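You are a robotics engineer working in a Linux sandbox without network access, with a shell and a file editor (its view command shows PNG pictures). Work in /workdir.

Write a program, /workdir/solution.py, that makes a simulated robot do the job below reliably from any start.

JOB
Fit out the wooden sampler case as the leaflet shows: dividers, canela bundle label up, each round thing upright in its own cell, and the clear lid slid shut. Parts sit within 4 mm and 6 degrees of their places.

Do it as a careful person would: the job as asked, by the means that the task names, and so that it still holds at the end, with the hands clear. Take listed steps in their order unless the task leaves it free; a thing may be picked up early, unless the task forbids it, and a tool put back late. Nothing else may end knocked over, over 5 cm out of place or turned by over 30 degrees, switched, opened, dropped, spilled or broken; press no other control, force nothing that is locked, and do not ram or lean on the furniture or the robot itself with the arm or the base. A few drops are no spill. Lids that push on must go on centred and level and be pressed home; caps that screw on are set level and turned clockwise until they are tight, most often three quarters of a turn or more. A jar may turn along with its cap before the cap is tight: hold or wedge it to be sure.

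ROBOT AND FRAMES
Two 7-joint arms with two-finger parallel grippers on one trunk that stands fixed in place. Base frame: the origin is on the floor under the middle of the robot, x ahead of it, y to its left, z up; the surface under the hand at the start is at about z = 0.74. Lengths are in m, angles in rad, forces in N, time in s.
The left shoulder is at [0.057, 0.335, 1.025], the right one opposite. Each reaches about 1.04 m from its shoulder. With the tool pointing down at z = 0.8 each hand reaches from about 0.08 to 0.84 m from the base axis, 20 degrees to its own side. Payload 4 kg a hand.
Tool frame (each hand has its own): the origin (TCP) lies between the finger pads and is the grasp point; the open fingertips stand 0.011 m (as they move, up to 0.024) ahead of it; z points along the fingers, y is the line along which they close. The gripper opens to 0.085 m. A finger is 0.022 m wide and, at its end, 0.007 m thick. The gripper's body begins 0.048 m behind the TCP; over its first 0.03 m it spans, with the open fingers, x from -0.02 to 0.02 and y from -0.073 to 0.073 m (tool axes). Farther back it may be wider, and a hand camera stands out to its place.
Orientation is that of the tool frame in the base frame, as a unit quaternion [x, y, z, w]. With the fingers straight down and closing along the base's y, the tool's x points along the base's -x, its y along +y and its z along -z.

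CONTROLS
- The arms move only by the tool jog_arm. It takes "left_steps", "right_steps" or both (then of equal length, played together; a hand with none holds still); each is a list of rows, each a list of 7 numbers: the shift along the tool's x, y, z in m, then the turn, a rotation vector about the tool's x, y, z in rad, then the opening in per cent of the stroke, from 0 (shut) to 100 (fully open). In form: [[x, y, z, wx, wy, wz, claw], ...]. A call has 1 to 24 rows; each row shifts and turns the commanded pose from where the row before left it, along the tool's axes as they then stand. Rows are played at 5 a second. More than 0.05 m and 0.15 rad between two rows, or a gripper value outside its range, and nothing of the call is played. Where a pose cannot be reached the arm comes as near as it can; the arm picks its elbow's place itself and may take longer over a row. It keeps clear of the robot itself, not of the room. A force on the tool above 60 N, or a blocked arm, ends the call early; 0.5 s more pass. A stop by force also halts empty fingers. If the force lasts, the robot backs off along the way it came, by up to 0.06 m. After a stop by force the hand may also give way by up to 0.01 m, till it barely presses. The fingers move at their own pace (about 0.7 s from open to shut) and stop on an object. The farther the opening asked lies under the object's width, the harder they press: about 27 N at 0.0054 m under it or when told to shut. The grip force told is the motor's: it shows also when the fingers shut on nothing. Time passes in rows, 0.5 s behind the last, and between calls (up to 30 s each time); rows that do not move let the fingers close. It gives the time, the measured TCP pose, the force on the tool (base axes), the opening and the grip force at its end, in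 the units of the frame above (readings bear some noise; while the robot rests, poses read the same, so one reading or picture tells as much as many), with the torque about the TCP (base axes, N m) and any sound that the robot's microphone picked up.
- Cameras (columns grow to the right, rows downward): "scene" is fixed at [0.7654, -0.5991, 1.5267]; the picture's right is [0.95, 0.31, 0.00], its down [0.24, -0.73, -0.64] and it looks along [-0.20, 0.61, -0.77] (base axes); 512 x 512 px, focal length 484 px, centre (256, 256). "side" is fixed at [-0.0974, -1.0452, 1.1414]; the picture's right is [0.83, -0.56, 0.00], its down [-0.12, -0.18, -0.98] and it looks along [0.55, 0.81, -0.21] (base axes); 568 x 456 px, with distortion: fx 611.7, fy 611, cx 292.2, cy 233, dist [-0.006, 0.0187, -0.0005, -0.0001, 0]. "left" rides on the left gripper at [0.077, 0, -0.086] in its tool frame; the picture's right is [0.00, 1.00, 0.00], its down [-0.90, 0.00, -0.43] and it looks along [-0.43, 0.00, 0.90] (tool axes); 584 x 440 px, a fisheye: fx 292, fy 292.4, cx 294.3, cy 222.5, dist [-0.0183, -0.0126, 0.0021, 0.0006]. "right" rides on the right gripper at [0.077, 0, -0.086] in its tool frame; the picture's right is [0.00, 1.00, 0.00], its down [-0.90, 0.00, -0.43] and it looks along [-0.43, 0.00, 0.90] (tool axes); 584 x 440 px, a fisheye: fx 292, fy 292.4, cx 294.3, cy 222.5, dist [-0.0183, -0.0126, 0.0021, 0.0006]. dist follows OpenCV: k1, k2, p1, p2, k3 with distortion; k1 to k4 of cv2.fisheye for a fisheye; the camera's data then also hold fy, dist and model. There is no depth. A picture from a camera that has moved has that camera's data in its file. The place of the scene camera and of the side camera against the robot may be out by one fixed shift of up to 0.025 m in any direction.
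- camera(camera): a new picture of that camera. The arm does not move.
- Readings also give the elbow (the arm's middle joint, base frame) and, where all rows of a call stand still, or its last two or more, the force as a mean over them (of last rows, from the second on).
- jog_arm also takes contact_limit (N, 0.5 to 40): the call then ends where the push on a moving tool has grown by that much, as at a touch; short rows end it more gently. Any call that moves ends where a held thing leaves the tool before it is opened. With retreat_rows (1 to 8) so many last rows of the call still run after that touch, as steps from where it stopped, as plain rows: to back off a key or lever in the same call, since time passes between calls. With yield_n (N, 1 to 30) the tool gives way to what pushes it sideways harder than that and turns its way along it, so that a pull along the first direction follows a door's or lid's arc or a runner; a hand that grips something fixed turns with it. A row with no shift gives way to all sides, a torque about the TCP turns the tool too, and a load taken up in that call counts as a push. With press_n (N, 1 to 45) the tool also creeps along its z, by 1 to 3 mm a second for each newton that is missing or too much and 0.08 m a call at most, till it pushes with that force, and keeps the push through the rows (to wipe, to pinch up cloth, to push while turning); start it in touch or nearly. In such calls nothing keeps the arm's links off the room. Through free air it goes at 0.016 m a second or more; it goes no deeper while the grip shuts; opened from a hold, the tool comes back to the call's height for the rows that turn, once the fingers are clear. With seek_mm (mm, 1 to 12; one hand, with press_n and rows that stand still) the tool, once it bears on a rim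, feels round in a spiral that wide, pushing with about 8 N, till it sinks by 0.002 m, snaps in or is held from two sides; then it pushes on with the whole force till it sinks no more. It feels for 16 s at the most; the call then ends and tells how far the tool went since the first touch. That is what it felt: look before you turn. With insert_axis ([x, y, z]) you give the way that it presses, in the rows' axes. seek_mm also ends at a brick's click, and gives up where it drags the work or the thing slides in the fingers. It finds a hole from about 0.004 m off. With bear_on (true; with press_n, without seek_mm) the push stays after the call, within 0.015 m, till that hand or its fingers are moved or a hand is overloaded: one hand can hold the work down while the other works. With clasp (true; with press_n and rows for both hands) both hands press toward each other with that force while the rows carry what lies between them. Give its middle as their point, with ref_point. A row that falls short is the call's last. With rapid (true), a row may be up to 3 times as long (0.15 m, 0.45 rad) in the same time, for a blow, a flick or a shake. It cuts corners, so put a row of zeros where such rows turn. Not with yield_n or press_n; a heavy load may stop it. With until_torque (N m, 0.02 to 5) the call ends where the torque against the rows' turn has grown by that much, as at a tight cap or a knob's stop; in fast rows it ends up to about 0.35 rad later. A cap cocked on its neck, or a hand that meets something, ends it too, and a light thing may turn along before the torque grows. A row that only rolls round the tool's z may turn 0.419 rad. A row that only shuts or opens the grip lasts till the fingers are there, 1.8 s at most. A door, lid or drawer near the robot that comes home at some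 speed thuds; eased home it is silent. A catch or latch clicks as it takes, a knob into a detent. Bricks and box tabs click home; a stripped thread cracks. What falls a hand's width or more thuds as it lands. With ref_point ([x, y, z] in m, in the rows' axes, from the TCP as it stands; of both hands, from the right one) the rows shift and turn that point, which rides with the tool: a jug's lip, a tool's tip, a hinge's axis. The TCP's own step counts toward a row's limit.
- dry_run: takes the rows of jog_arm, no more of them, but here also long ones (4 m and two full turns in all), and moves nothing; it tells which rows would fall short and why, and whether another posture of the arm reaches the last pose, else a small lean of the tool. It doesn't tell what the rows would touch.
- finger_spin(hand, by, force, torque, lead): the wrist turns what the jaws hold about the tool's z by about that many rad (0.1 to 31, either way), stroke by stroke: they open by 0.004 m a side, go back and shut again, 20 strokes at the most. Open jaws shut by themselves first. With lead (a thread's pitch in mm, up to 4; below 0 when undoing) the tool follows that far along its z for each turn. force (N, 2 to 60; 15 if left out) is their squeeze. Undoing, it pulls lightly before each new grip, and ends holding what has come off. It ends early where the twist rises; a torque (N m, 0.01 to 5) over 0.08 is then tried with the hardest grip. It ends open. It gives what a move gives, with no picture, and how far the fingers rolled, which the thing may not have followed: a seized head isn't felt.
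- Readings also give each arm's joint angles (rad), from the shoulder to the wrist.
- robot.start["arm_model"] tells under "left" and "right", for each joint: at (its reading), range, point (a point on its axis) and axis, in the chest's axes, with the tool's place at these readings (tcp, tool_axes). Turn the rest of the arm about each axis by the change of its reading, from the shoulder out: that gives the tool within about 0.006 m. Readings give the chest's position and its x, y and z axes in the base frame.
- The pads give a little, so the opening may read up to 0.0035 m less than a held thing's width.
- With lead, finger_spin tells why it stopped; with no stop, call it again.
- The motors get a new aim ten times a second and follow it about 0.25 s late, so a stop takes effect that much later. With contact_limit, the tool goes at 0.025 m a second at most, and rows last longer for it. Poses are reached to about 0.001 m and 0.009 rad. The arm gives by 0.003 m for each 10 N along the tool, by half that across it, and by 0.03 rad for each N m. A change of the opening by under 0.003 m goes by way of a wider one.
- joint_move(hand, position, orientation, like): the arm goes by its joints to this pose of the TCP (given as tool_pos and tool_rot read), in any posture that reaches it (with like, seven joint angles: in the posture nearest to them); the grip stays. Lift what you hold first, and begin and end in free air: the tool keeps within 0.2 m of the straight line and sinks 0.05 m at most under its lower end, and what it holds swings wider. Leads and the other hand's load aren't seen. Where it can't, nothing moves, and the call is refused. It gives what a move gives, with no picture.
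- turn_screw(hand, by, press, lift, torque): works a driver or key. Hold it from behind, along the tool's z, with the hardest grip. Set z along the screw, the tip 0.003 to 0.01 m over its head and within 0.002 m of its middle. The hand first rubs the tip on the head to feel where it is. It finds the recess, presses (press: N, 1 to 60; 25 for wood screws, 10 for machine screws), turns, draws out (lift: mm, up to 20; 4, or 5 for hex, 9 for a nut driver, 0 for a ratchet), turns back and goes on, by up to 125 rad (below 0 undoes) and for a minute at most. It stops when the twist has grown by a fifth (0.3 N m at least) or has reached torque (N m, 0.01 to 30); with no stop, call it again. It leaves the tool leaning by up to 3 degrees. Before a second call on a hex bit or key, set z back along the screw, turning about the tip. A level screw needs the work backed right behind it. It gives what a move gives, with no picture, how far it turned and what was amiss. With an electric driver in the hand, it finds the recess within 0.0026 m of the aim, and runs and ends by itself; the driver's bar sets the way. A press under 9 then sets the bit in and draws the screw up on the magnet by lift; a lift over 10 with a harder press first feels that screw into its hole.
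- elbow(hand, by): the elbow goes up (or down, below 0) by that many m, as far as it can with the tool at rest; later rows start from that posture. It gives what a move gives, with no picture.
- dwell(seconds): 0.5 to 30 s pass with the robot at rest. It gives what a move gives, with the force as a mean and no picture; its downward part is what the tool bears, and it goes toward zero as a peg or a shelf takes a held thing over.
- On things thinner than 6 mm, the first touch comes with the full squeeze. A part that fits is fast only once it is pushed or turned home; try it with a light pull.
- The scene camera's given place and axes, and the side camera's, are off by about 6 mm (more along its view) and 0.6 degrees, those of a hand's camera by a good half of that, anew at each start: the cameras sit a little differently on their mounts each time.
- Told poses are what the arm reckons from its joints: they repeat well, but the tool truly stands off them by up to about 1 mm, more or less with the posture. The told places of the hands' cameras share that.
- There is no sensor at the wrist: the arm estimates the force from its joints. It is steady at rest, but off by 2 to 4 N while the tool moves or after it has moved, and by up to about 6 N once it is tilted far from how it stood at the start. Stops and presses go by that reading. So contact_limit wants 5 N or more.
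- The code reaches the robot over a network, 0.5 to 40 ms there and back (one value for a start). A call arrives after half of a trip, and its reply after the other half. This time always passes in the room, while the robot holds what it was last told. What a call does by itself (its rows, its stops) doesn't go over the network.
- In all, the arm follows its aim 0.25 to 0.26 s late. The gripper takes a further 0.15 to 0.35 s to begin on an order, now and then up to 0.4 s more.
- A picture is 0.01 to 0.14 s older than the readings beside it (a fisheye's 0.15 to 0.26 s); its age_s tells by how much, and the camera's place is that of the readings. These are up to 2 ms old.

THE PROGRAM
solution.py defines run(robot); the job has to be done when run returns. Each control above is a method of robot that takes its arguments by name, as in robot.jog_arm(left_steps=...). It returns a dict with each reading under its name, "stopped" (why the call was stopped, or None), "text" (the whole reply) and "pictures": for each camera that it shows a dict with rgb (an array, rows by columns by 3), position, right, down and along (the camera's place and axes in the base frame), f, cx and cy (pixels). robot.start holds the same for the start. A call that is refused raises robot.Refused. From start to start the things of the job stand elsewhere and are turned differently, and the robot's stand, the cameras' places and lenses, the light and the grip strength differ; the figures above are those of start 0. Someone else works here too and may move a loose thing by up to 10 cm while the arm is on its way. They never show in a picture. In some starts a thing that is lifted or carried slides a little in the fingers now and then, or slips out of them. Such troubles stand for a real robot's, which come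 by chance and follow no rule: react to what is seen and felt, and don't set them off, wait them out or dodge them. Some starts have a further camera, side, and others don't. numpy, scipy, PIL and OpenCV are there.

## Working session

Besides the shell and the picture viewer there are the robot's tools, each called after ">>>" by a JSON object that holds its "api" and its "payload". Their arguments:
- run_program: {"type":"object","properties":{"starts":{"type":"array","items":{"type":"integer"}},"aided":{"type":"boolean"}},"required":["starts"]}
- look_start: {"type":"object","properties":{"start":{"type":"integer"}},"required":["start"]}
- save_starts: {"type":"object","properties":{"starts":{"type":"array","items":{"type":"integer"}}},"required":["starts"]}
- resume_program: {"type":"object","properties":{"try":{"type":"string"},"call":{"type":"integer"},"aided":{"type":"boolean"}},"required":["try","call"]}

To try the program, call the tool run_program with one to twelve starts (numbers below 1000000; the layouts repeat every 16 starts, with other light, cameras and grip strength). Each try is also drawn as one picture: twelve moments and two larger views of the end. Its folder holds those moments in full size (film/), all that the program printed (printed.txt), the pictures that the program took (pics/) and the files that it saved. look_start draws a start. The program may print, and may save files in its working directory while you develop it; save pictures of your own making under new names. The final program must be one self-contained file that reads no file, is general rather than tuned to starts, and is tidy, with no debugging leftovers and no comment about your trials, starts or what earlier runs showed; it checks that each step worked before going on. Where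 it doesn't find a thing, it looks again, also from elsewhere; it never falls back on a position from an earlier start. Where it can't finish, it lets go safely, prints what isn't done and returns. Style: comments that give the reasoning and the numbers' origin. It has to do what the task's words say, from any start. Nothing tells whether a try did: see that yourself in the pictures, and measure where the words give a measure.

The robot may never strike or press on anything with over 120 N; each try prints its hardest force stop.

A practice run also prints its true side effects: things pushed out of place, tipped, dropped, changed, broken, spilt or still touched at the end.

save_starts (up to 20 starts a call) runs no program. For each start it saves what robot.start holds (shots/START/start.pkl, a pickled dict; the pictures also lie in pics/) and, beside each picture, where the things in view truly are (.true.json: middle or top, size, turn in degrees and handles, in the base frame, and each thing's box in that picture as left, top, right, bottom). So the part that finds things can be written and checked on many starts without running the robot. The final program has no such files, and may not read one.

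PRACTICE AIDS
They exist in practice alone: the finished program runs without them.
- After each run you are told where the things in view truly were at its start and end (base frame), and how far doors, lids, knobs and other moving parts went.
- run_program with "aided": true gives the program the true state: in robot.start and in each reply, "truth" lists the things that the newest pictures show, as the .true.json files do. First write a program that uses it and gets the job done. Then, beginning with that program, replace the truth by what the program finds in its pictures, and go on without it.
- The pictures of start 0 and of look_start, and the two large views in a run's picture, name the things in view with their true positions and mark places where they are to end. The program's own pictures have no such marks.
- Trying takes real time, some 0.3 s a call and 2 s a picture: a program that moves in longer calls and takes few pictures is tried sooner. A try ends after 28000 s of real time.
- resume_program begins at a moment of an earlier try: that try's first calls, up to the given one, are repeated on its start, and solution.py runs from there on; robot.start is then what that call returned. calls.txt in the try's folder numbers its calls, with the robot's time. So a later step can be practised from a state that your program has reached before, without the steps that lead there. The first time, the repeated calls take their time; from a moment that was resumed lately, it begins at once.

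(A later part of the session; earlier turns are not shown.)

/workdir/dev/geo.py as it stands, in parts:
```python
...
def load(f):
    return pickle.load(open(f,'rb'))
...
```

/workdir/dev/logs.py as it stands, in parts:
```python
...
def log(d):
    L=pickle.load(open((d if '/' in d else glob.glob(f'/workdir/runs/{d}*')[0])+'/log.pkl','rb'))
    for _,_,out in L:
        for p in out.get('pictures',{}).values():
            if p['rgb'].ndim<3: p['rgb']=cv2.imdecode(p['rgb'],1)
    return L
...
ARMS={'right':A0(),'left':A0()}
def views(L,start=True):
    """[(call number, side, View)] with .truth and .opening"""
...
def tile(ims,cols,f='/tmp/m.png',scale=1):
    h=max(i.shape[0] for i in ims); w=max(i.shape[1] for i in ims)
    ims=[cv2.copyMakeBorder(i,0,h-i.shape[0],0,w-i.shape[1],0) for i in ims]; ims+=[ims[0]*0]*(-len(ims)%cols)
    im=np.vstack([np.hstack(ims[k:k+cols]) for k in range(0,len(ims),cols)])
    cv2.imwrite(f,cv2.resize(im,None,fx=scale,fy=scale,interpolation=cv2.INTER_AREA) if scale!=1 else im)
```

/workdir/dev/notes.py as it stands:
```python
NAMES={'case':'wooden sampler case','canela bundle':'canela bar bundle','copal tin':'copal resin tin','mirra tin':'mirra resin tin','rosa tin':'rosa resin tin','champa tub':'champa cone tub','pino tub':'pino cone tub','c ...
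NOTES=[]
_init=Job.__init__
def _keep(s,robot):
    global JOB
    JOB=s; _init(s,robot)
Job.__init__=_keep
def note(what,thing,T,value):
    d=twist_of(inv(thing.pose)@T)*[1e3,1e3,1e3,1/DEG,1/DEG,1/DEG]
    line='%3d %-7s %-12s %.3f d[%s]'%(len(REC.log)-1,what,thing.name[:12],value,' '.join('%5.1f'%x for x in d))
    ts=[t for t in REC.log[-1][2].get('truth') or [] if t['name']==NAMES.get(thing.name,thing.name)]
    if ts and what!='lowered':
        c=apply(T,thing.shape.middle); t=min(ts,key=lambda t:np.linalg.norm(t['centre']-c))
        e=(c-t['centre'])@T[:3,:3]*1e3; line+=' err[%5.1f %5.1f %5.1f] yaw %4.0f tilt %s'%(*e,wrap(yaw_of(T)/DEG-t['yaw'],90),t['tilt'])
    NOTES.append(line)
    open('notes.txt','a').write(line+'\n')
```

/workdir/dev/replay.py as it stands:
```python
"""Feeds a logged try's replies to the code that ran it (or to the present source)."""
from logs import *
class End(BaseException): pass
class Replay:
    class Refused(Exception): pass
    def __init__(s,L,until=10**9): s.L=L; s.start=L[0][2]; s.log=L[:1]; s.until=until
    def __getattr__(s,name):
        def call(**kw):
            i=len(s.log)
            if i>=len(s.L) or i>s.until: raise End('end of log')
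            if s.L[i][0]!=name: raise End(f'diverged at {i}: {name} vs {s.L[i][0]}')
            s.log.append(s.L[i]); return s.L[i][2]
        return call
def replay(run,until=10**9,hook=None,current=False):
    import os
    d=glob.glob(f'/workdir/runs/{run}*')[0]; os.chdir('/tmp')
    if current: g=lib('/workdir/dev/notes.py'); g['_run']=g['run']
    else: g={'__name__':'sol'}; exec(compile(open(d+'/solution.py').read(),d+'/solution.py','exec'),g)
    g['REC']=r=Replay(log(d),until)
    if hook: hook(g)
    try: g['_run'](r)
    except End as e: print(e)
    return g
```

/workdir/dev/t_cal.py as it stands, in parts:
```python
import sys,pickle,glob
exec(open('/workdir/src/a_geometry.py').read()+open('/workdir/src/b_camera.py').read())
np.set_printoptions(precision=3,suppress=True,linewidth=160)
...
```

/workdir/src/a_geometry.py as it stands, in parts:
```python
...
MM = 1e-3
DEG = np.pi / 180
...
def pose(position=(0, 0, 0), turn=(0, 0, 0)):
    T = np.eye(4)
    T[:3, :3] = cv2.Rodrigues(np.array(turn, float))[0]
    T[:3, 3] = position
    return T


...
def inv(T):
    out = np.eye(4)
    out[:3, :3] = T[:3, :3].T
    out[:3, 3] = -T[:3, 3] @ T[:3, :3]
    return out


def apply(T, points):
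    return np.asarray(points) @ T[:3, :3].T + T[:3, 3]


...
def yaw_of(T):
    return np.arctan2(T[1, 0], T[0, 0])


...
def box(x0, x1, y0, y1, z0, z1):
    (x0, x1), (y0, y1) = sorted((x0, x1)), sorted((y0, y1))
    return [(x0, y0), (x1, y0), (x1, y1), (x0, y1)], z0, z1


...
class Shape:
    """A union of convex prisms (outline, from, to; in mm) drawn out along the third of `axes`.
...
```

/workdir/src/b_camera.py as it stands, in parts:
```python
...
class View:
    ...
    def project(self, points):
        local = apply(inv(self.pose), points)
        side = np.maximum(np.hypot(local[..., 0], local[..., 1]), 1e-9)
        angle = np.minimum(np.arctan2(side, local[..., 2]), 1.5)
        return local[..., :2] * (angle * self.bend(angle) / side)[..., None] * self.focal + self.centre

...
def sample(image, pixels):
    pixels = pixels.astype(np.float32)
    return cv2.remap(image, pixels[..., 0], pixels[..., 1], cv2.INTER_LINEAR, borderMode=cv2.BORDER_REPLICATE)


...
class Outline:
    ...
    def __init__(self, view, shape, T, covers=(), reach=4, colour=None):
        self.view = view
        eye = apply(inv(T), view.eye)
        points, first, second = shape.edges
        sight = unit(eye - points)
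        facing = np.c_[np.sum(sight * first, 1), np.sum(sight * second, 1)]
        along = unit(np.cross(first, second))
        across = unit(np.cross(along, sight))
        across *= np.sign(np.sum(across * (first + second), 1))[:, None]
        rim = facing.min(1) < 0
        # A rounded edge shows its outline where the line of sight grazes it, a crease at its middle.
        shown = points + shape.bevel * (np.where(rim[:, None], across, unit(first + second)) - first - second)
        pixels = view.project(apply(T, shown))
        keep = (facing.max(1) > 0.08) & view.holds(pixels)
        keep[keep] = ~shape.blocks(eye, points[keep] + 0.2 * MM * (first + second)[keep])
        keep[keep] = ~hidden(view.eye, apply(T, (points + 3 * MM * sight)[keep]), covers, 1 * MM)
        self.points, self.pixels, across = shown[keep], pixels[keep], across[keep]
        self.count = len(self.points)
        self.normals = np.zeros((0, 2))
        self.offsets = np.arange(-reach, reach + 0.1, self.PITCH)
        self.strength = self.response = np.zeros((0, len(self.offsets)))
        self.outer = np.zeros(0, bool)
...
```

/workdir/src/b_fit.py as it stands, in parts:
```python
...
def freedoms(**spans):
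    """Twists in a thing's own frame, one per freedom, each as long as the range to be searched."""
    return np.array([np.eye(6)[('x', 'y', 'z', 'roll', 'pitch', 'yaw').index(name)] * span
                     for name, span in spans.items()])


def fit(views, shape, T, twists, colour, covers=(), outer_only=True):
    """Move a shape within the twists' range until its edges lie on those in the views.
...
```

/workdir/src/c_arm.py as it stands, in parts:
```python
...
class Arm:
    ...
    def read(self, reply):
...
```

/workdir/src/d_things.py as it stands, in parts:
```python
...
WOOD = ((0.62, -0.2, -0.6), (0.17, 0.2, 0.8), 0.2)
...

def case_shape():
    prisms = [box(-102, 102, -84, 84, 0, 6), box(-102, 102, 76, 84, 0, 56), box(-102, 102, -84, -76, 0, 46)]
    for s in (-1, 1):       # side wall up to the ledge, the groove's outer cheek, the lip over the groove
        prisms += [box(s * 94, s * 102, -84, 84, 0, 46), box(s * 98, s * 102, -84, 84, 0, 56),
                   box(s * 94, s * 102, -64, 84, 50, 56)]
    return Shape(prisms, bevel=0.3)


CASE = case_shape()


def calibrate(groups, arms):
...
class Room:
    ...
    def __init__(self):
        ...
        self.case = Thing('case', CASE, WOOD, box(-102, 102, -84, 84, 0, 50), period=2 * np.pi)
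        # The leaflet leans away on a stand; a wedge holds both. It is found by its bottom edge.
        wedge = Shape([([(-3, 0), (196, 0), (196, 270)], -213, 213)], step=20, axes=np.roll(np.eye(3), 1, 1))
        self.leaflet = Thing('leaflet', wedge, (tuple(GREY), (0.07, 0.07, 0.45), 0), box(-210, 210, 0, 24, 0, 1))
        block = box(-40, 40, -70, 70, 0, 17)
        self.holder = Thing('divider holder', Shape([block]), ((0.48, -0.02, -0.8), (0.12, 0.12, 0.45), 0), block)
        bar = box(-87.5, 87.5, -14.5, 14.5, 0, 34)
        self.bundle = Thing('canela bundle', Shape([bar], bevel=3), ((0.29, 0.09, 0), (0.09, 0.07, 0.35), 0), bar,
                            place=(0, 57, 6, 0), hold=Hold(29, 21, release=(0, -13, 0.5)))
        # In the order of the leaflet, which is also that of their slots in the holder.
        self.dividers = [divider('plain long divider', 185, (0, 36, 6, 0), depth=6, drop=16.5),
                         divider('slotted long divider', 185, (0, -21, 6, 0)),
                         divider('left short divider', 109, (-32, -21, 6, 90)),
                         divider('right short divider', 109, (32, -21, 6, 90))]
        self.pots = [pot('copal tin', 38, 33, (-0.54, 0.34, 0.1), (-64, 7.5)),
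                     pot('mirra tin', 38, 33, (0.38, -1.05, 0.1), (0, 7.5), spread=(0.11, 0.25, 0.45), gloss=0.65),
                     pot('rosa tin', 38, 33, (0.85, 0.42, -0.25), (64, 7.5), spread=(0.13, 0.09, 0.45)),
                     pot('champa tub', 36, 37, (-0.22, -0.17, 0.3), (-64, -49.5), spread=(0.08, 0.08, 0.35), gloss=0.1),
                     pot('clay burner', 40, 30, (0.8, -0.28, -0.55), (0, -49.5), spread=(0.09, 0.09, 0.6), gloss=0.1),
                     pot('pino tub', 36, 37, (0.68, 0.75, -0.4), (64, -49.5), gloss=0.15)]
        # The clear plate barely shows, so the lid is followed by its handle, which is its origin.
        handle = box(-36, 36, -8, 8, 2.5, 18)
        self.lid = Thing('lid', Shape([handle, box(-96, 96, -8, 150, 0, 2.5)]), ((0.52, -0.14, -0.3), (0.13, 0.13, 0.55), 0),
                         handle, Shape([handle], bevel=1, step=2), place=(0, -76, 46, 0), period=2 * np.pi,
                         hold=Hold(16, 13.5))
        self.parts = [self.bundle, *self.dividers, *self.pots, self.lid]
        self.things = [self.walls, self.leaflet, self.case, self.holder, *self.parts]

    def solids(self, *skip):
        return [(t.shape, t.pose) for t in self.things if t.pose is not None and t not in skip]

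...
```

View /tmp/m.png

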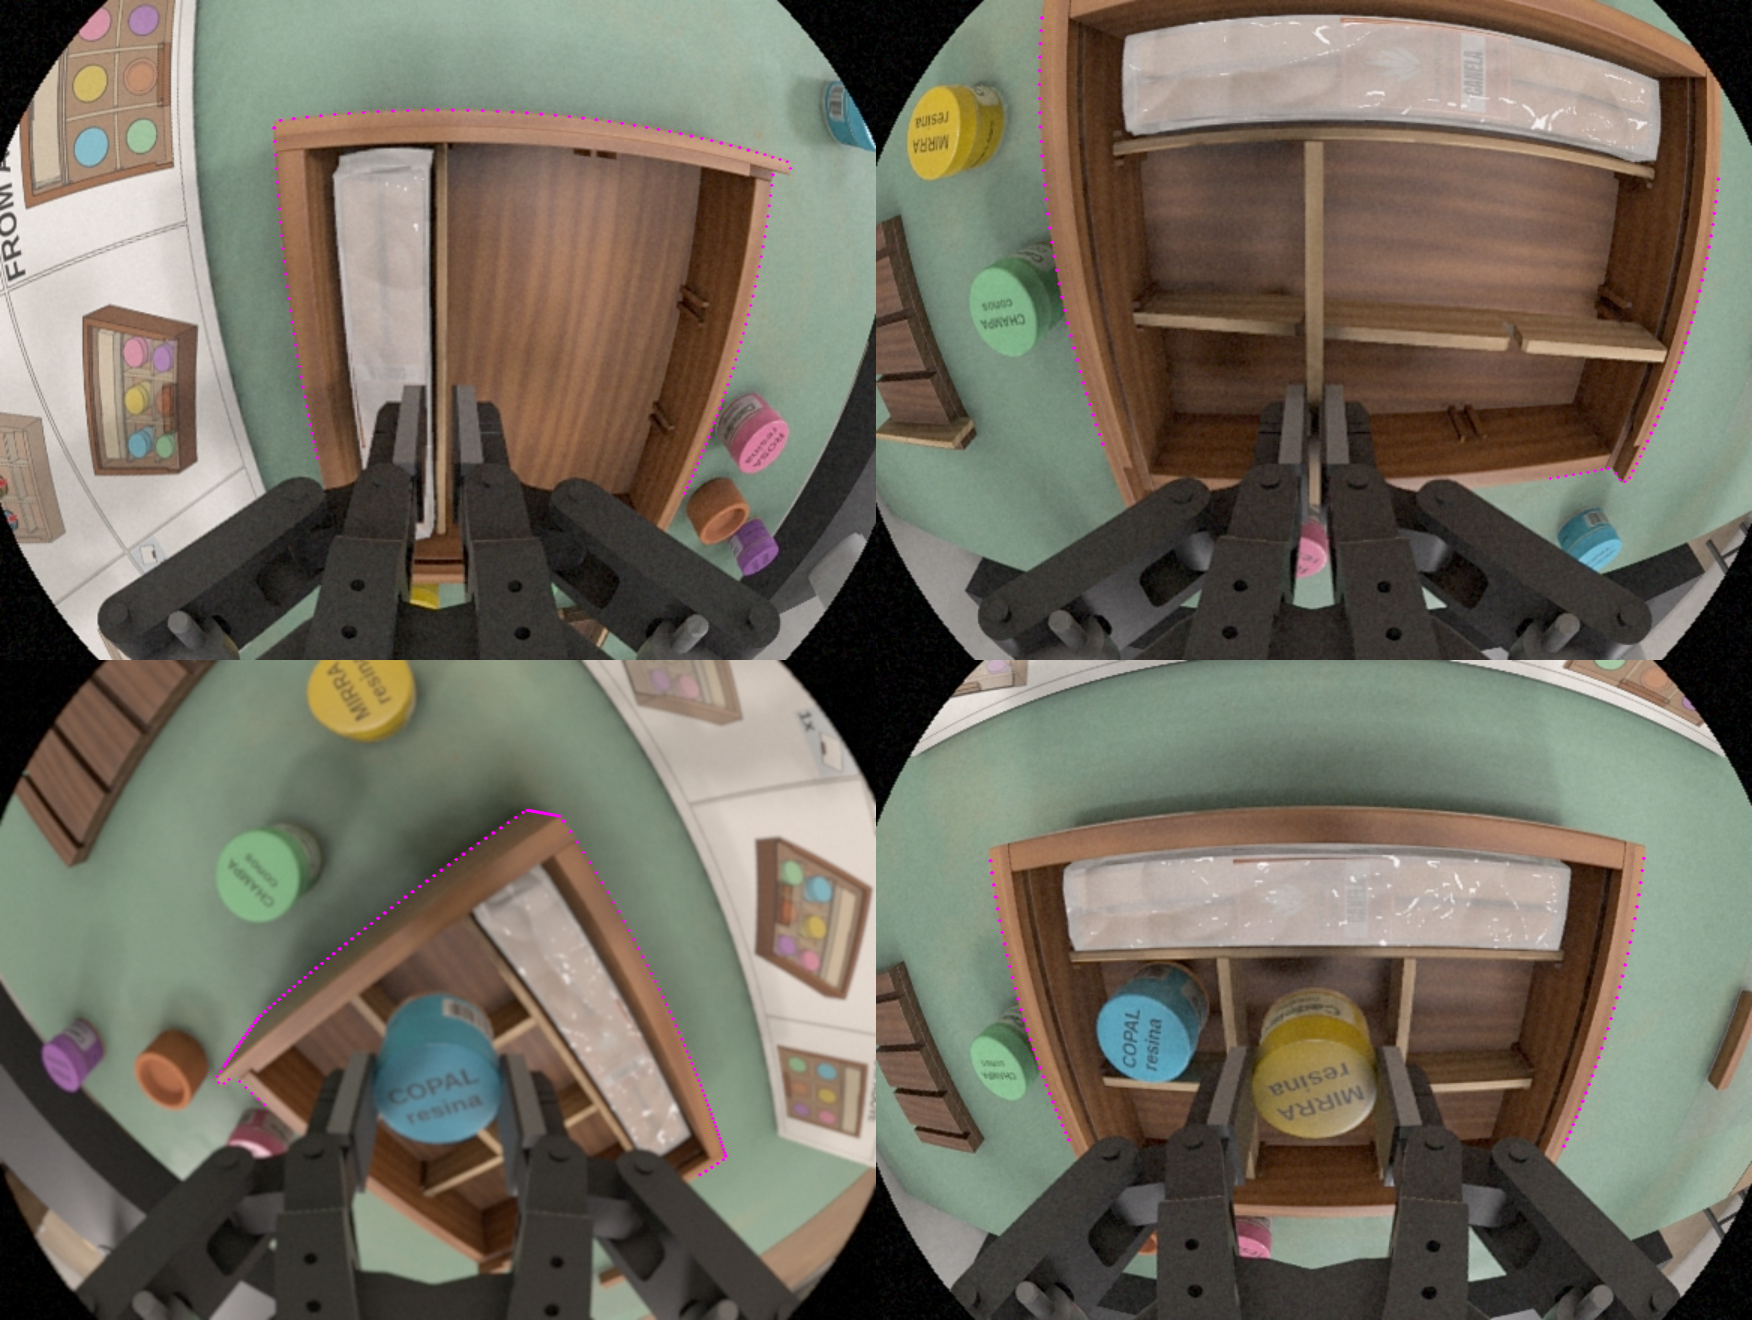

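```bash
cd /workdir; sed -i 's/    except End as e: print(e)/    except End as e: print(e)\n    except g["Setback"] as e: print("Setback",e)/' dev/replay.py; cat > dev/a.py <<'E'
from replay import *
S={}
def hook(g):
    w=g['Job'].watch
    def watch(s,thing,view):
        out=w(s,thing,view); n=len(g['REC'].log)-1; S[n,thing.name]=(view,thing.pose.copy()); return out
    g['Job'].watch=watch
replay('010',520,hook)
def prof(key,axis,rng,other,z,thr=6):
    view,T=S[key]; a=np.arange(*rng,.1); b=np.arange(*other,.25)
    P=np.stack(np.broadcast_arrays(*((a[:,None],b[None]) if axis==0 else (b[None],a[:,None])),z*1.),-1)*MM
    pr=sample(view.rgb,view.project(apply(T,P))).mean(1); gr=(pr[4:]-pr[:-4]).sum(1)/1.7; g=np.abs(gr)
    print(key,np.round(apply(inv(T),view.eye)*1e3),'xy'[axis],z,' '.join('%.1f(%d)'%(a[i+2],gr[i]) for i in range(1,len(g)-1) if g[i]>=g[i-1] and g[i]>g[i+1] and g[i]>thr))
def top(key,xr,yr,z,s=.1):
    view,T=S[key]; X,Y=np.meshgrid(np.arange(*xr,s),np.arange(*yr,s)[::-1])
    im=np.uint8(255*np.clip(sample(view.rgb,view.project(apply(T,np.stack([X,Y,X*0+z],-1)*MM)))[...,::-1]/200,0,1)**.7)
    for x in range(int(np.ceil(xr[0]/5))*5,xr[1],5): cv2.putText(im,'|%d'%x,(int((x-xr[0])/s)-2,12),0,.4,(255,255,255))
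    for y in range(int(np.ceil(yr[0]/5))*5,yr[1],5): cv2.putText(im,'-  %d'%y,(0,int((yr[1]-y)/s)+3),0,.4,(255,255,255))
    return im
for k in S:
    if k[1]=='case': print(k[0],np.round(apply(inv(S[k][1]),S[k][0].eye)*1e3),end='; ')
print()
prof((118,'slotted long divider'),0,(24,40),(-1,1),24); prof((118,'slotted long divider'),0,(85,99),(-1,1),24);prof((118,'slotted long divider'),1,(-5,5),(50,80),24)
for n in(44,57,69,75): prof((n,'case'),1,(70,88),(40,70),56); prof((n,'case'),1,(-88,-70),(40,70),46)
for n in(320,328,340): prof((n,'case'),1,(70,88),(-30,30),56);prof((n,'case'),1,(30,44),(-20,20),30); prof((n,'case'),0,(24,40),(15,30),30);prof((n,'case'),0,(-40,-24),(15,30),30)
prof((155,'case'),1,(-28,-12),(90.5,92.5),27,3);prof((116,'case'),1,(30,44),(90.5,92.5),27,3);prof((116,'case'),1,(-28,-12),(90.5,92.5),27,3)
tile([top((155,'case'),(70,105),(-38,-3),27),top((116,'case'),(70,105),(20,55),27),top((116,'case'),(70,105),(-38,-3),27),top((116,'case'),(15,50),(-90,-55),27),top((118,'slotted long divider'),(15,50),(-17,18),24),top((255,'case'),(15,50),(-38,-3),30),top((255,'case'),(15,50),(20,55),30),top((187,'case'),(15,50),(-38,-3),30)],4)
E
python3 dev/a.py | grep -v '^grip\|^case\|^misfit'
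```

```text
Setback no free way for the left arm
44 [-79.  46. 181.]; 57 [-79.  46. 154.]; 69 [  1.  90. 162.]; 75 [  0. 106. 174.]; 91 [ 93.  35. 191.]; 100 [ 93.  35. 164.]; 116 [ 94.  37. 177.]; 126 [ 93. -22. 184.]; 137 [ 93. -23. 157.]; 155 [ 94. -23. 179.]; 174 [-30.  34. 184.]; 187 [-30.  35. 158.]; 205 [-33.  35. 178.]; 224 [ 33.  33. 186.]; 237 [ 33.  35. 157.]; 255 [ 33.  35. 177.]; 275 [-127.   57.  191.]; 288 [-126.   58.  164.]; 300 [-126.   58.  176.]; 320 [  1.  87. 194.]; 328 [  1.  88. 167.]; 340 [  1.  88. 176.]; 360 [  1.  55. 192.]; 369 [  2.  56. 166.]; 381 [  1.  57. 175.]; 403 [  5.  38. 163.]; 412 [  6.  40. 137.]; 424 [  6.  40. 147.]; 441 [ 41.  18. 193.]; 454 [ 41.  19. 167.]; 466 [ 41.  18. 178.]; 485 [ -2.  40. 166.]; 498 [ -3.  41. 138.]; 510 [ -3.  40. 147.]; 
(118, 'slotted long divider') [ 92.   0. 162.] x 24 27.3(10) 27.5(10) 28.0(9) 29.7(-47) 30.3(-25) 30.8(12) 32.0(-7) 35.2(34)
(118, 'slotted long divider') [ 92.   0. 162.] x 24 91.2(-8) 92.6(-57) 93.1(7)
(118, 'slotted long divider') [ 92.   0. 162.] y 24 -2.0(40) 2.1(-70)
(44, 'case') [-79.  46. 181.] y 56 
(44, 'case') [-79.  46. 181.] y 46 -74.8(-19)
(57, 'case') [-79.  46. 154.] y 56 
(57, 'case') [-79.  46. 154.] y 46 -74.7(-17)
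(69, 'case') [  1.  90. 162.] y 56 75.4(35) 83.5(-20) 86.5(-16)
(69, 'case') [  1.  90. 162.] y 46 -74.8(-22) -74.6(-22) -74.3(-22)
(75, 'case') [  0. 106. 174.] y 56 73.6(-6) 75.2(-26) 83.5(-21)
(75, 'case') [  0. 106. 174.] y 46 -74.7(-20) -74.5(-20)
(320, 'case') [  1.  87. 194.] y 56 71.6(-32) 72.6(26) 73.5(-55) 74.6(19) 75.0(16) 76.1(-41) 84.5(-10) 85.2(14) 86.0(-43)
(320, 'case') [  1.  87. 194.] y 30 36.3(41) 37.0(-10) 39.4(-35) 41.2(101)
(320, 'case') [  1.  87. 194.] x 30 26.3(11) 29.6(56) 32.4(9) 34.0(-39)
(320, 'case') [  1.  87. 194.] x 30 -39.1(-8) -33.7(56) -29.8(-32)
(328, 'case') [  1.  88. 167.] y 56 71.6(6) 73.0(-35) 73.5(36) 74.4(-70) 76.3(19) 77.2(-62) 78.0(6) 85.3(-10) 86.0(16) 86.7(-48)
(328, 'case') [  1.  88. 167.] y 30 37.1(19) 40.2(-22) 41.3(96)
(328, 'case') [  1.  88. 167.] x 30 25.2(9) 29.6(58) 32.5(8) 33.7(-43)
(328, 'case') [  1.  88. 167.] x 30 -38.7(-11) -33.9(54) -32.5(-6) -29.9(-28)
(340, 'case') [  1.  88. 176.] y 56 73.1(-25) 73.8(38) 74.6(-58) 75.9(19) 77.3(-45) 85.5(-11) 86.2(14) 86.8(-44)
(340, 'case') [  1.  88. 176.] y 30 37.3(67) 40.5(-35) 41.7(112)
(340, 'case') [  1.  88. 176.] x 30 25.5(8) 29.4(58) 32.3(8) 33.8(-47)
(340, 'case') [  1.  88. 176.] x 30 -38.7(-9) -34.0(53) -32.7(-6) -29.8(-42) -25.4(-9)
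(155, 'case') [ 94. -23. 179.] y 27 -27.6(-5) -27.1(3) -25.6(-7) -24.1(10) -23.1(-4) -21.0(3) -20.0(-11) -19.0(-3) -18.0(6) -17.5(-14) -14.5(13)
(116, 'case') [ 94.  37. 177.] y 27 30.8(-3) 33.3(-16) 35.3(51) 36.3(-29) 38.3(-7) 38.5(-8) 38.8(-8) 41.2(3)
(116, 'case') [ 94.  37. 177.] y 27 -27.3(-3) -26.2(6) -24.4(-34) -22.6(-4) -21.5(-4) -20.9(-5) -17.5(6) -16.8(33) -14.6(-42) -14.0(-16)
```

View /tmp/m.png

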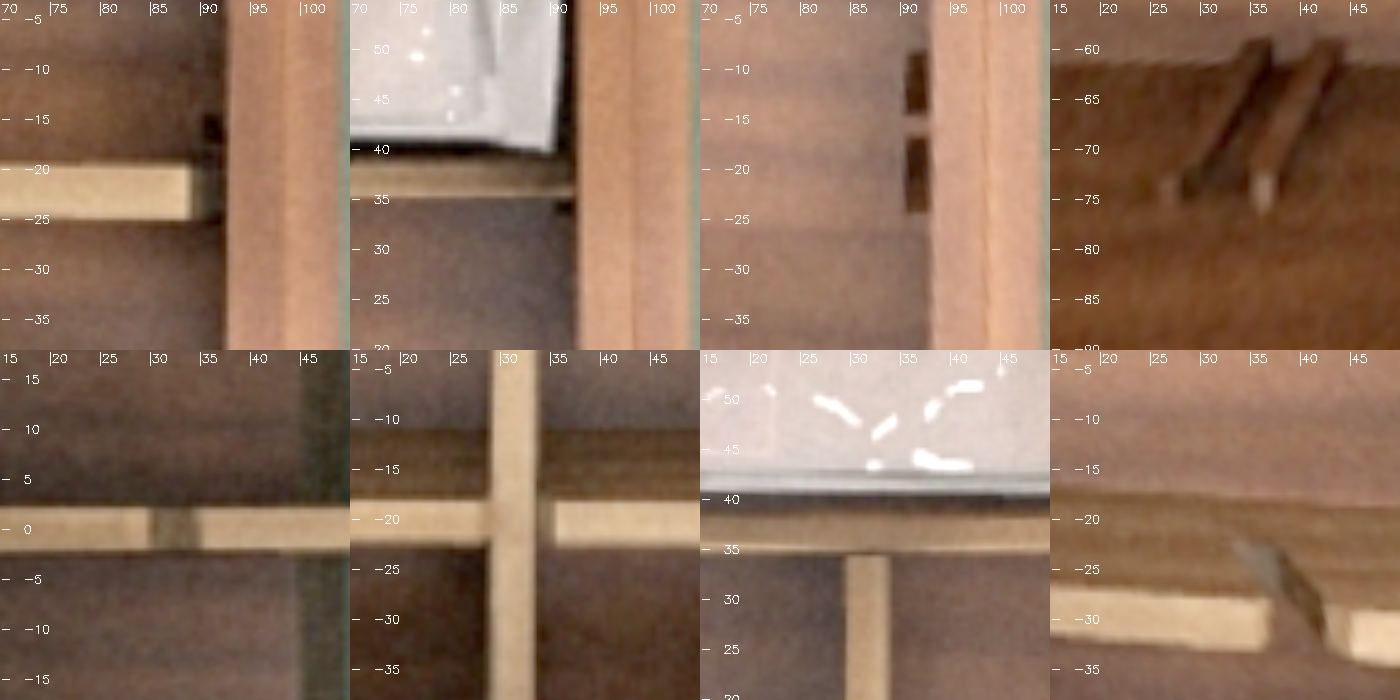

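```bash
cd /workdir; cat > dev/a.py <<'E'
from logs import *
L=log('011'); h='left'; V=[v for v in views(L,False)][-49:]
m,C=pickle.load(open('/workdir/runs/011_start55/state.pkl','rb')); ARMS[h].mount[:]=m
acc={}
def rect(v,T,xr,yr,z,s=.05):
    X,Y=np.meshgrid(np.arange(*xr,s),np.arange(*yr,s)); return sample(v.rgb,v.project(apply(T,np.stack([X,Y,X*0+z],-1)*MM)))
Ts=[fit([v],CASE,C,freedoms(x=MM,y=MM,yaw=.004),WOOD)[0] for v in V]
print(apply(inv(Ts[0]),V[0].eye))
ims=[]
for xr,yr,z in(((80,100),(-30,-10),27),((80,100),(27,47),27),((22,42),(-82,-62),27),((85,105),(-85,-60),50)):
    im=np.mean([rect(v,T,xr,yr,z) for v,T in zip(V,Ts)],0)[...,::-1]; im=np.uint8(255*np.clip(im/np.percentile(im,99),0,1)**.8); im=np.ascontiguousarray(im)
    for x in range(xr[0],xr[1],2): cv2.putText(im,'|%d'%x,(int((x-xr[0])/.05)-2,12),0,.35,(255,255,0))
    for y in range(yr[0],yr[1],2): cv2.putText(im,'- %d'%y,(0,int((y-yr[0])/.05)+3),0,.35,(255,255,0))
    ims.append(im)
    if z==27 and xr[0]==80:
        p=im[:,int(10.7/.05):int(12.2/.05)].astype(float).mean((1,2)); g=p[6:]-p[:-6]; a=np.abs(g)
        print([(round(yr[0]+(i+3)*.05,2),int(g[i])) for i in range(6,len(g)-6) if a[i]==a[i-6:i+7].max() and a[i]>3])
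tile(ims,4)
E
python3 dev/a.py
```

```text
[ 0.094 -0.022  0.183]
[(-29.3, -10), (-25.15, -5), (-24.05, 5), (-22.0, -4), (-18.4, 4), (-17.45, -5), (-15.9, 9)]
[(27.7, -13), (32.0, 8), (32.05, 8), (34.3, -11), (41.6, 12)]
```

View /tmp/m.png

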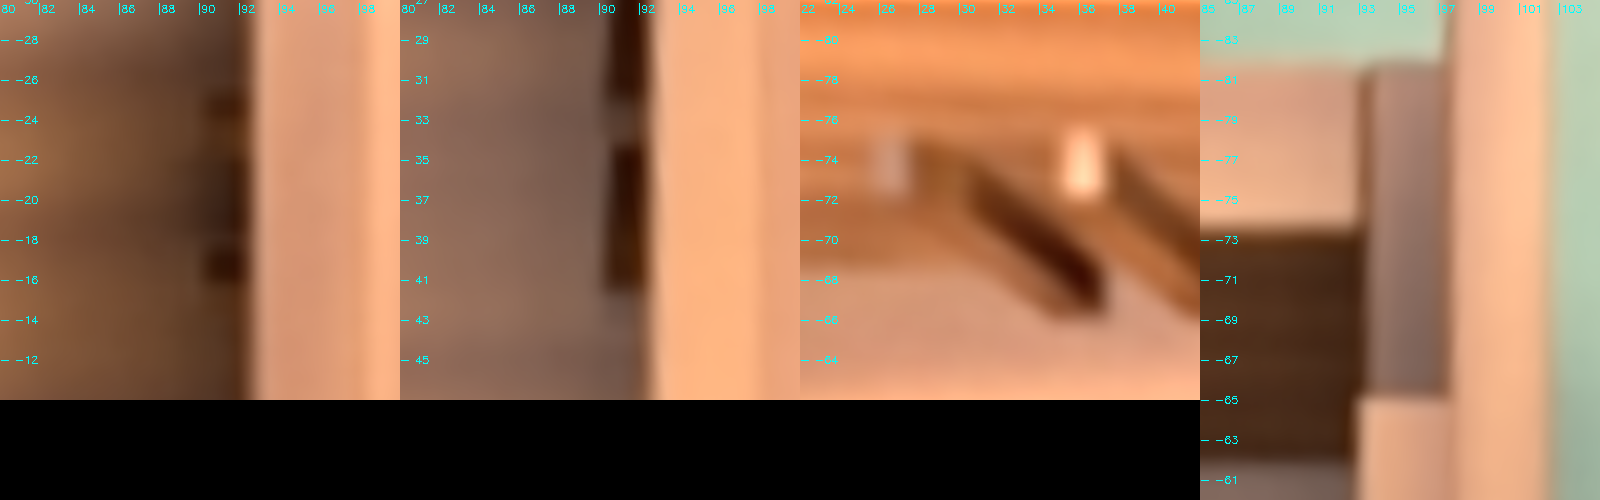

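```bash
cd /workdir; python3 - <<'E'
s=open('src/d_things.py').read()
a=s.index('def case_shape'); b=s.index('CASE = ')
s=s[:a]+'''def case_shape():
    prisms = [box(-102, 102, -84, 84, 0, 6), box(-102, 102, 75, 84, 0, 56), box(-102, 102, -84, -75, 0, 46)]
    for s in (-1, 1):       # side wall up to the ledge, the groove's outer cheek, the lip over the groove
        prisms += [box(s * 93, s * 102, -84, 84, 0, 46), box(s * 97.5, s * 102, -84, 84, 0, 56),
                   box(s * 93, s * 102, -63, 84, 50, 56)]
    # Of its inner edges only those of the rim stand out; the groove's and the floor's lie in shade.
    return Shape(prisms, bevel=0.3, trusted=lambda p: (np.abs(p[:, :2]) > (101, 83)).any(1) | (p[:, 2] > 55)
                 | ((p[:, 2] > 45) & (p[:, 1] < -74)))


'''+s[b:]
s=s.replace("(0, 36, 6, 0), depth=6","(0, 37.2, 6, 0), depth=6").replace("185, (0, -21, 6, 0)","185, (0, -20.4, 6, 0)").replace("(-32, -21, 6, 90)","(-31.6, -20, 6, 90)").replace("(32, -21, 6, 90)","(31.6, -20, 6, 90)")
for a,b in (("(-64, 7.5)","(-63.3, 8.5)"),("(0, 7.5)","(0, 8.5)"),("(64, 7.5)","(63.3, 8.5)"),("(-64, -49.5)","(-63.3, -48.5)"),("(0, -49.5)","(0, -48.5)"),("(64, -49.5)","(63.3, -48.5)")): s=s.replace(a,b)
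s=s.replace("release=(0, -13, 0.5)","release=(0, -14, 0.5)")
open('src/d_things.py','w').write(s)
s=open('src/b_camera.py').read()
s=s.replace("rim = facing.min(1) < 0\n","rim = facing.min(1) < 0.02       # a face seen this flatly is no wider than a line\n").replace("facing.max(1) > 0.08","facing.max(1) > 0.02")
open('src/b_camera.py','w').write(s)
E
cat > dev/a.py <<'E'
from replay import *
S={}
def hook(g):
    w=g['Job'].watch
    def watch(s,thing,view):
        n=len(g['REC'].log)-1
        if thing is s.room.case: S[n]=(view,thing.pose.copy(),s.room.solids(thing,s.room.walls,s.room.lid),[t for t in g['REC'].log[-1][2]['truth'] if 'case' in t['name']][0])
        return w(s,thing,view)
    g['Job'].watch=watch
replay('010',520,hook)
for n,(v,T,cov,t) in S.items():
    out=''
    for oo in(True,False):
        F,a=fit([v],CASE,T,freedoms(x=8*MM,y=8*MM,yaw=4*DEG),WOOD,cov,oo); out+=' | %.2f %5.1f %5.1f %5.2f'%(a,*((F[:2,3]-t['centre'][:2])*1e3),yaw_of(F)/DEG+90)
    print(n,out)
E
python3 dev/a.py | grep '|'
```

```text
44  | 0.97  -0.0  -0.7 -0.08 | 0.96   0.1  -0.8 -0.06
57  | 0.99  -0.2  -0.4 -0.11 | 0.99  -0.0  -0.4 -0.09
69  | 0.96   0.1  -0.4 -0.16 | 0.91   0.2  -0.4 -0.17
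75  | 0.94   0.1  -0.3 -0.16 | 0.94   0.1  -0.2 -0.18
91  | 0.99   0.3  -0.1 -0.11 | 0.99   0.3  -0.1 -0.10
100  | 1.00   0.5  -0.0 -0.14 | 1.00   0.4  -0.1 -0.06
116  | 1.00   0.1   0.3 -0.14 | 0.99  -0.0   0.3 -0.08
126  | 1.00   0.3  -0.2 -0.06 | 1.00   0.2  -0.1 -0.04
137  | 0.99   0.3  -0.3  0.14 | 1.00   0.2  -0.2  0.12
155  | 1.00   0.1  -0.4  0.76 | 1.00  -0.0  -0.4  0.77
174  | 1.00   0.4  -0.6  0.73 | 1.00   0.4  -0.6  0.72
187  | 1.00  -0.1  -0.7  0.58 | 1.00  -0.3  -0.8  0.62
205  | 1.00   0.1  -0.5 -0.25 | 1.00   0.1  -0.5 -0.25
224  | 1.00   0.4  -0.7 -0.16 | 1.00   0.4  -0.7 -0.16
237  | 0.99   0.3  -0.8 -0.03 | 1.00  -0.1  -0.8 -0.07
255  | 0.99   0.1  -0.1  0.29 | 0.99  -0.2  -0.1  0.25
275  | 0.66  -0.6  -0.7  0.10 | 0.74  -0.6  -0.7  0.09
288  | 0.70  -0.5  -0.7  0.11 | 0.76  -0.5  -0.6  0.11
300  | 0.70  -0.4  -0.7  0.16 | 0.76  -0.4  -0.6  0.16
320  | 0.93   0.8   0.2 -0.01 | 0.94   0.1   0.2  0.12
328  | 0.96   0.6  -0.2  0.10 | 0.95  -0.0  -0.3  0.15
340  | 0.97   0.4  -0.1  0.01 | 0.95  -0.0  -0.1  0.09
360  | 0.98  -0.3  -0.5  0.24 | 0.98  -0.3  -0.5  0.25
369  | 0.99  -0.2  -0.2  0.06 | 0.89  -0.1  -0.1  0.01
381  | 0.97  -0.6  -0.1  0.17 | 0.91  -0.5  -0.1  0.18
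403  | 1.00  -0.1  -0.7  0.26 | 1.00  -0.2  -0.6  0.19
412  | 0.99   0.0  -0.5  0.28 | 0.99  -0.2  -0.5  0.20
424  | 1.00   0.2  -0.5 -0.22 | 1.00   0.0  -0.5 -0.26
441  | 1.00   0.2  -0.3 -0.19 | 1.00   0.1  -0.2 -0.25
454  | 0.99  -0.1  -0.7 -0.26 | 0.99  -0.1  -0.7 -0.32
466  | 0.99   0.1  -0.3 -0.16 | 1.00   0.0  -0.3 -0.23
485  | 0.98   0.9   0.1 -0.42 | 0.99   0.7   0.1 -0.35
498  | 1.00   0.7  -0.3 -0.42 | 1.00   0.6  -0.3 -0.34
510  | 0.99   0.9  -0.2 -0.45 | 1.00   0.7  -0.2 -0.40
```

```bash
cd /workdir && ls -la . src dev runs 2>/dev/null | head -120 && wc -l src/*
```

```text
.:
total 92
drwxr-xr-x  8 agent agent  4096 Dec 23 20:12 .
drwxr-xr-x 22 root  root   4096 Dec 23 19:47 ..
drwxr-xr-x  2 agent agent  4096 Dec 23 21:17 dev
drwxr-xr-x  2 agent agent  4096 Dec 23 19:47 pics
drwxr-xr-x 30 agent agent  4096 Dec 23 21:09 runs
drwxr-xr-x 18 agent agent  4096 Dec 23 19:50 shots
-rw-r--r--  1 agent agent 59689 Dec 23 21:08 solution.py
drwxr-xr-x  2 agent agent  4096 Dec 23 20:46 src
drwxr-xr-x  3 agent agent  4096 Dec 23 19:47 start0

dev:
total 228
drwxr-xr-x 2 agent agent   4096 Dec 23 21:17 .
drwxr-xr-x 8 agent agent   4096 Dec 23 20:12 ..
-rw-r--r-- 1 agent agent    623 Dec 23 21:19 a.py
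-rw-r--r-- 1 agent agent   1899 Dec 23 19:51 base0.py
-rw-r--r-- 1 agent agent   2030 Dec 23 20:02 base1.py
-rw-r--r-- 1 agent agent   4227 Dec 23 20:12 base2.py
-rw-r--r-- 1 agent agent    366 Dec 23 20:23 build.py
-rw-r--r-- 1 agent agent    911 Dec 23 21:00 calls.py
-rw-r--r-- 1 agent agent   1696 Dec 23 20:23 fake.py
-rw-r--r-- 1 agent agent   2808 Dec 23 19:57 fit1.py
-rw-r--r-- 1 agent agent   3043 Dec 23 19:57 geo.py
-rw-r--r-- 1 agent agent   1422 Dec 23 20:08 kin.py
-rw-r--r-- 1 agent agent   2062 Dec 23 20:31 logs.py
-rw-r--r-- 1 agent agent    369 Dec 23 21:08 m_steps.py
-rw-r--r-- 1 agent agent    513 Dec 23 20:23 m_survey.py
-rw-r--r-- 1 agent agent    424 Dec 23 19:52 mont.py
-rw-r--r-- 1 agent agent   1096 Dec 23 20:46 notes.py
-rw-r--r-- 1 agent agent    796 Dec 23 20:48 rec.py
-rw-r--r-- 1 agent agent   1041 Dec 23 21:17 replay.py
-rw-r--r-- 1 agent agent 130492 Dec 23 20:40 rooms.pkl
-rw-r--r-- 1 agent agent   2505 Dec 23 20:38 rooms.py
lrwxrwxrwx 1 agent agent      7 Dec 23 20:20 runs -> ../runs
-rw-r--r-- 1 agent agent    345 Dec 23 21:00 show.py
-rw-r--r-- 1 agent agent   3066 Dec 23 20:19 t_cal.py
-rw-r--r-- 1 agent agent   1394 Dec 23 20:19 t_cal2.py
-rw-r--r-- 1 agent agent   2266 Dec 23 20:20 t_cal3.py

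runs:
total 120
drwxr-xr-x 30 agent agent 4096 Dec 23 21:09 .
drwxr-xr-x  8 agent agent 4096 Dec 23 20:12 ..
drwxr-xr-x  4 agent agent 4096 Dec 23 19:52 002_start3
drwxr-xr-x  4 agent agent 4096 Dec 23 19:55 003_start3
drwxr-xr-x  4 agent agent 4096 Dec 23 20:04 004_start13
drwxr-xr-x  4 agent agent 4096 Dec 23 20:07 005_start14
drwxr-xr-x  4 agent agent 4096 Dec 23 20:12 006_start17
drwxr-xr-x  4 agent agent 4096 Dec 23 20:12 006_start22
drwxr-xr-x  4 agent agent 4096 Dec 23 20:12 006_start24
drwxr-xr-x  4 agent agent 4096 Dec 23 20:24 007_start32
drwxr-xr-x  4 agent agent 4096 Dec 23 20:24 007_start33
drwxr-xr-x  4 agent agent 4096 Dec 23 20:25 007_start34
drwxr-xr-x  4 agent agent 4096 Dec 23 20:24 007_start35
drwxr-xr-x  4 agent agent 4096 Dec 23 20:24 007_start36
drwxr-xr-x  4 agent agent 4096 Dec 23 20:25 007_start37
drwxr-xr-x  4 agent agent 4096 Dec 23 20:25 007_start38
drwxr-xr-x  4 agent agent 4096 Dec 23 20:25 007_start39
drwxr-xr-x  4 agent agent 4096 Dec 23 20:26 008_start40
drwxr-xr-x  4 agent agent 4096 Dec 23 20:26 008_start41
drwxr-xr-x  4 agent agent 4096 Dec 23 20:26 008_start42
drwxr-xr-x  4 agent agent 4096 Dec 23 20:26 008_start43
drwxr-xr-x  4 agent agent 4096 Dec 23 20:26 008_start44
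drwxr-xr-x  4 agent agent 4096 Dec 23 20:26 008_start45
drwxr-xr-x  4 agent agent 4096 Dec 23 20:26 008_start46
drwxr-xr-x  4 agent agent 4096 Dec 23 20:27 008_start47
drwxr-xr-x  4 agent agent 4096 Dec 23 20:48 009_start55
drwxr-xr-x  4 agent agent 4096 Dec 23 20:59 010_start55
drwxr-xr-x  4 agent agent 4096 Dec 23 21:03 011_start55
drwxr-xr-x  4 agent agent 4096 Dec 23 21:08 012_start55
drwxr-xr-x  4 agent agent 4096 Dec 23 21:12 013_start55

src:
total 84
drwxr-xr-x 2 agent agent  4096 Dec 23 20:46 .
drwxr-xr-x 8 agent agent  4096 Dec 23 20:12 ..
-rw-r--r-- 1 agent agent  4960 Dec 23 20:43 a_geometry.py
-rw-r--r-- 1 agent agent  8650 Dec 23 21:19 b_camera.py
-rw-r--r-- 1 agent agent  5129 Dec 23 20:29 b_fit.py
-rw-r--r-- 1 agent agent 13306 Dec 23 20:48 c_arm.py
-rw-r--r-- 1 agent agent 12965 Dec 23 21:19 d_things.py
-rw-r--r-- 1 agent agent  3662 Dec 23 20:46 e_plan.py
-rw-r--r-- 1 agent agent  9056 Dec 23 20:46 f_job.py
  138 src/a_geometry.py
  174 src/b_camera.py
   95 src/b_fit.py
  277 src/c_arm.py
  236 src/d_things.py
   79 src/e_plan.py
  210 src/f_job.py
 1209 total
```

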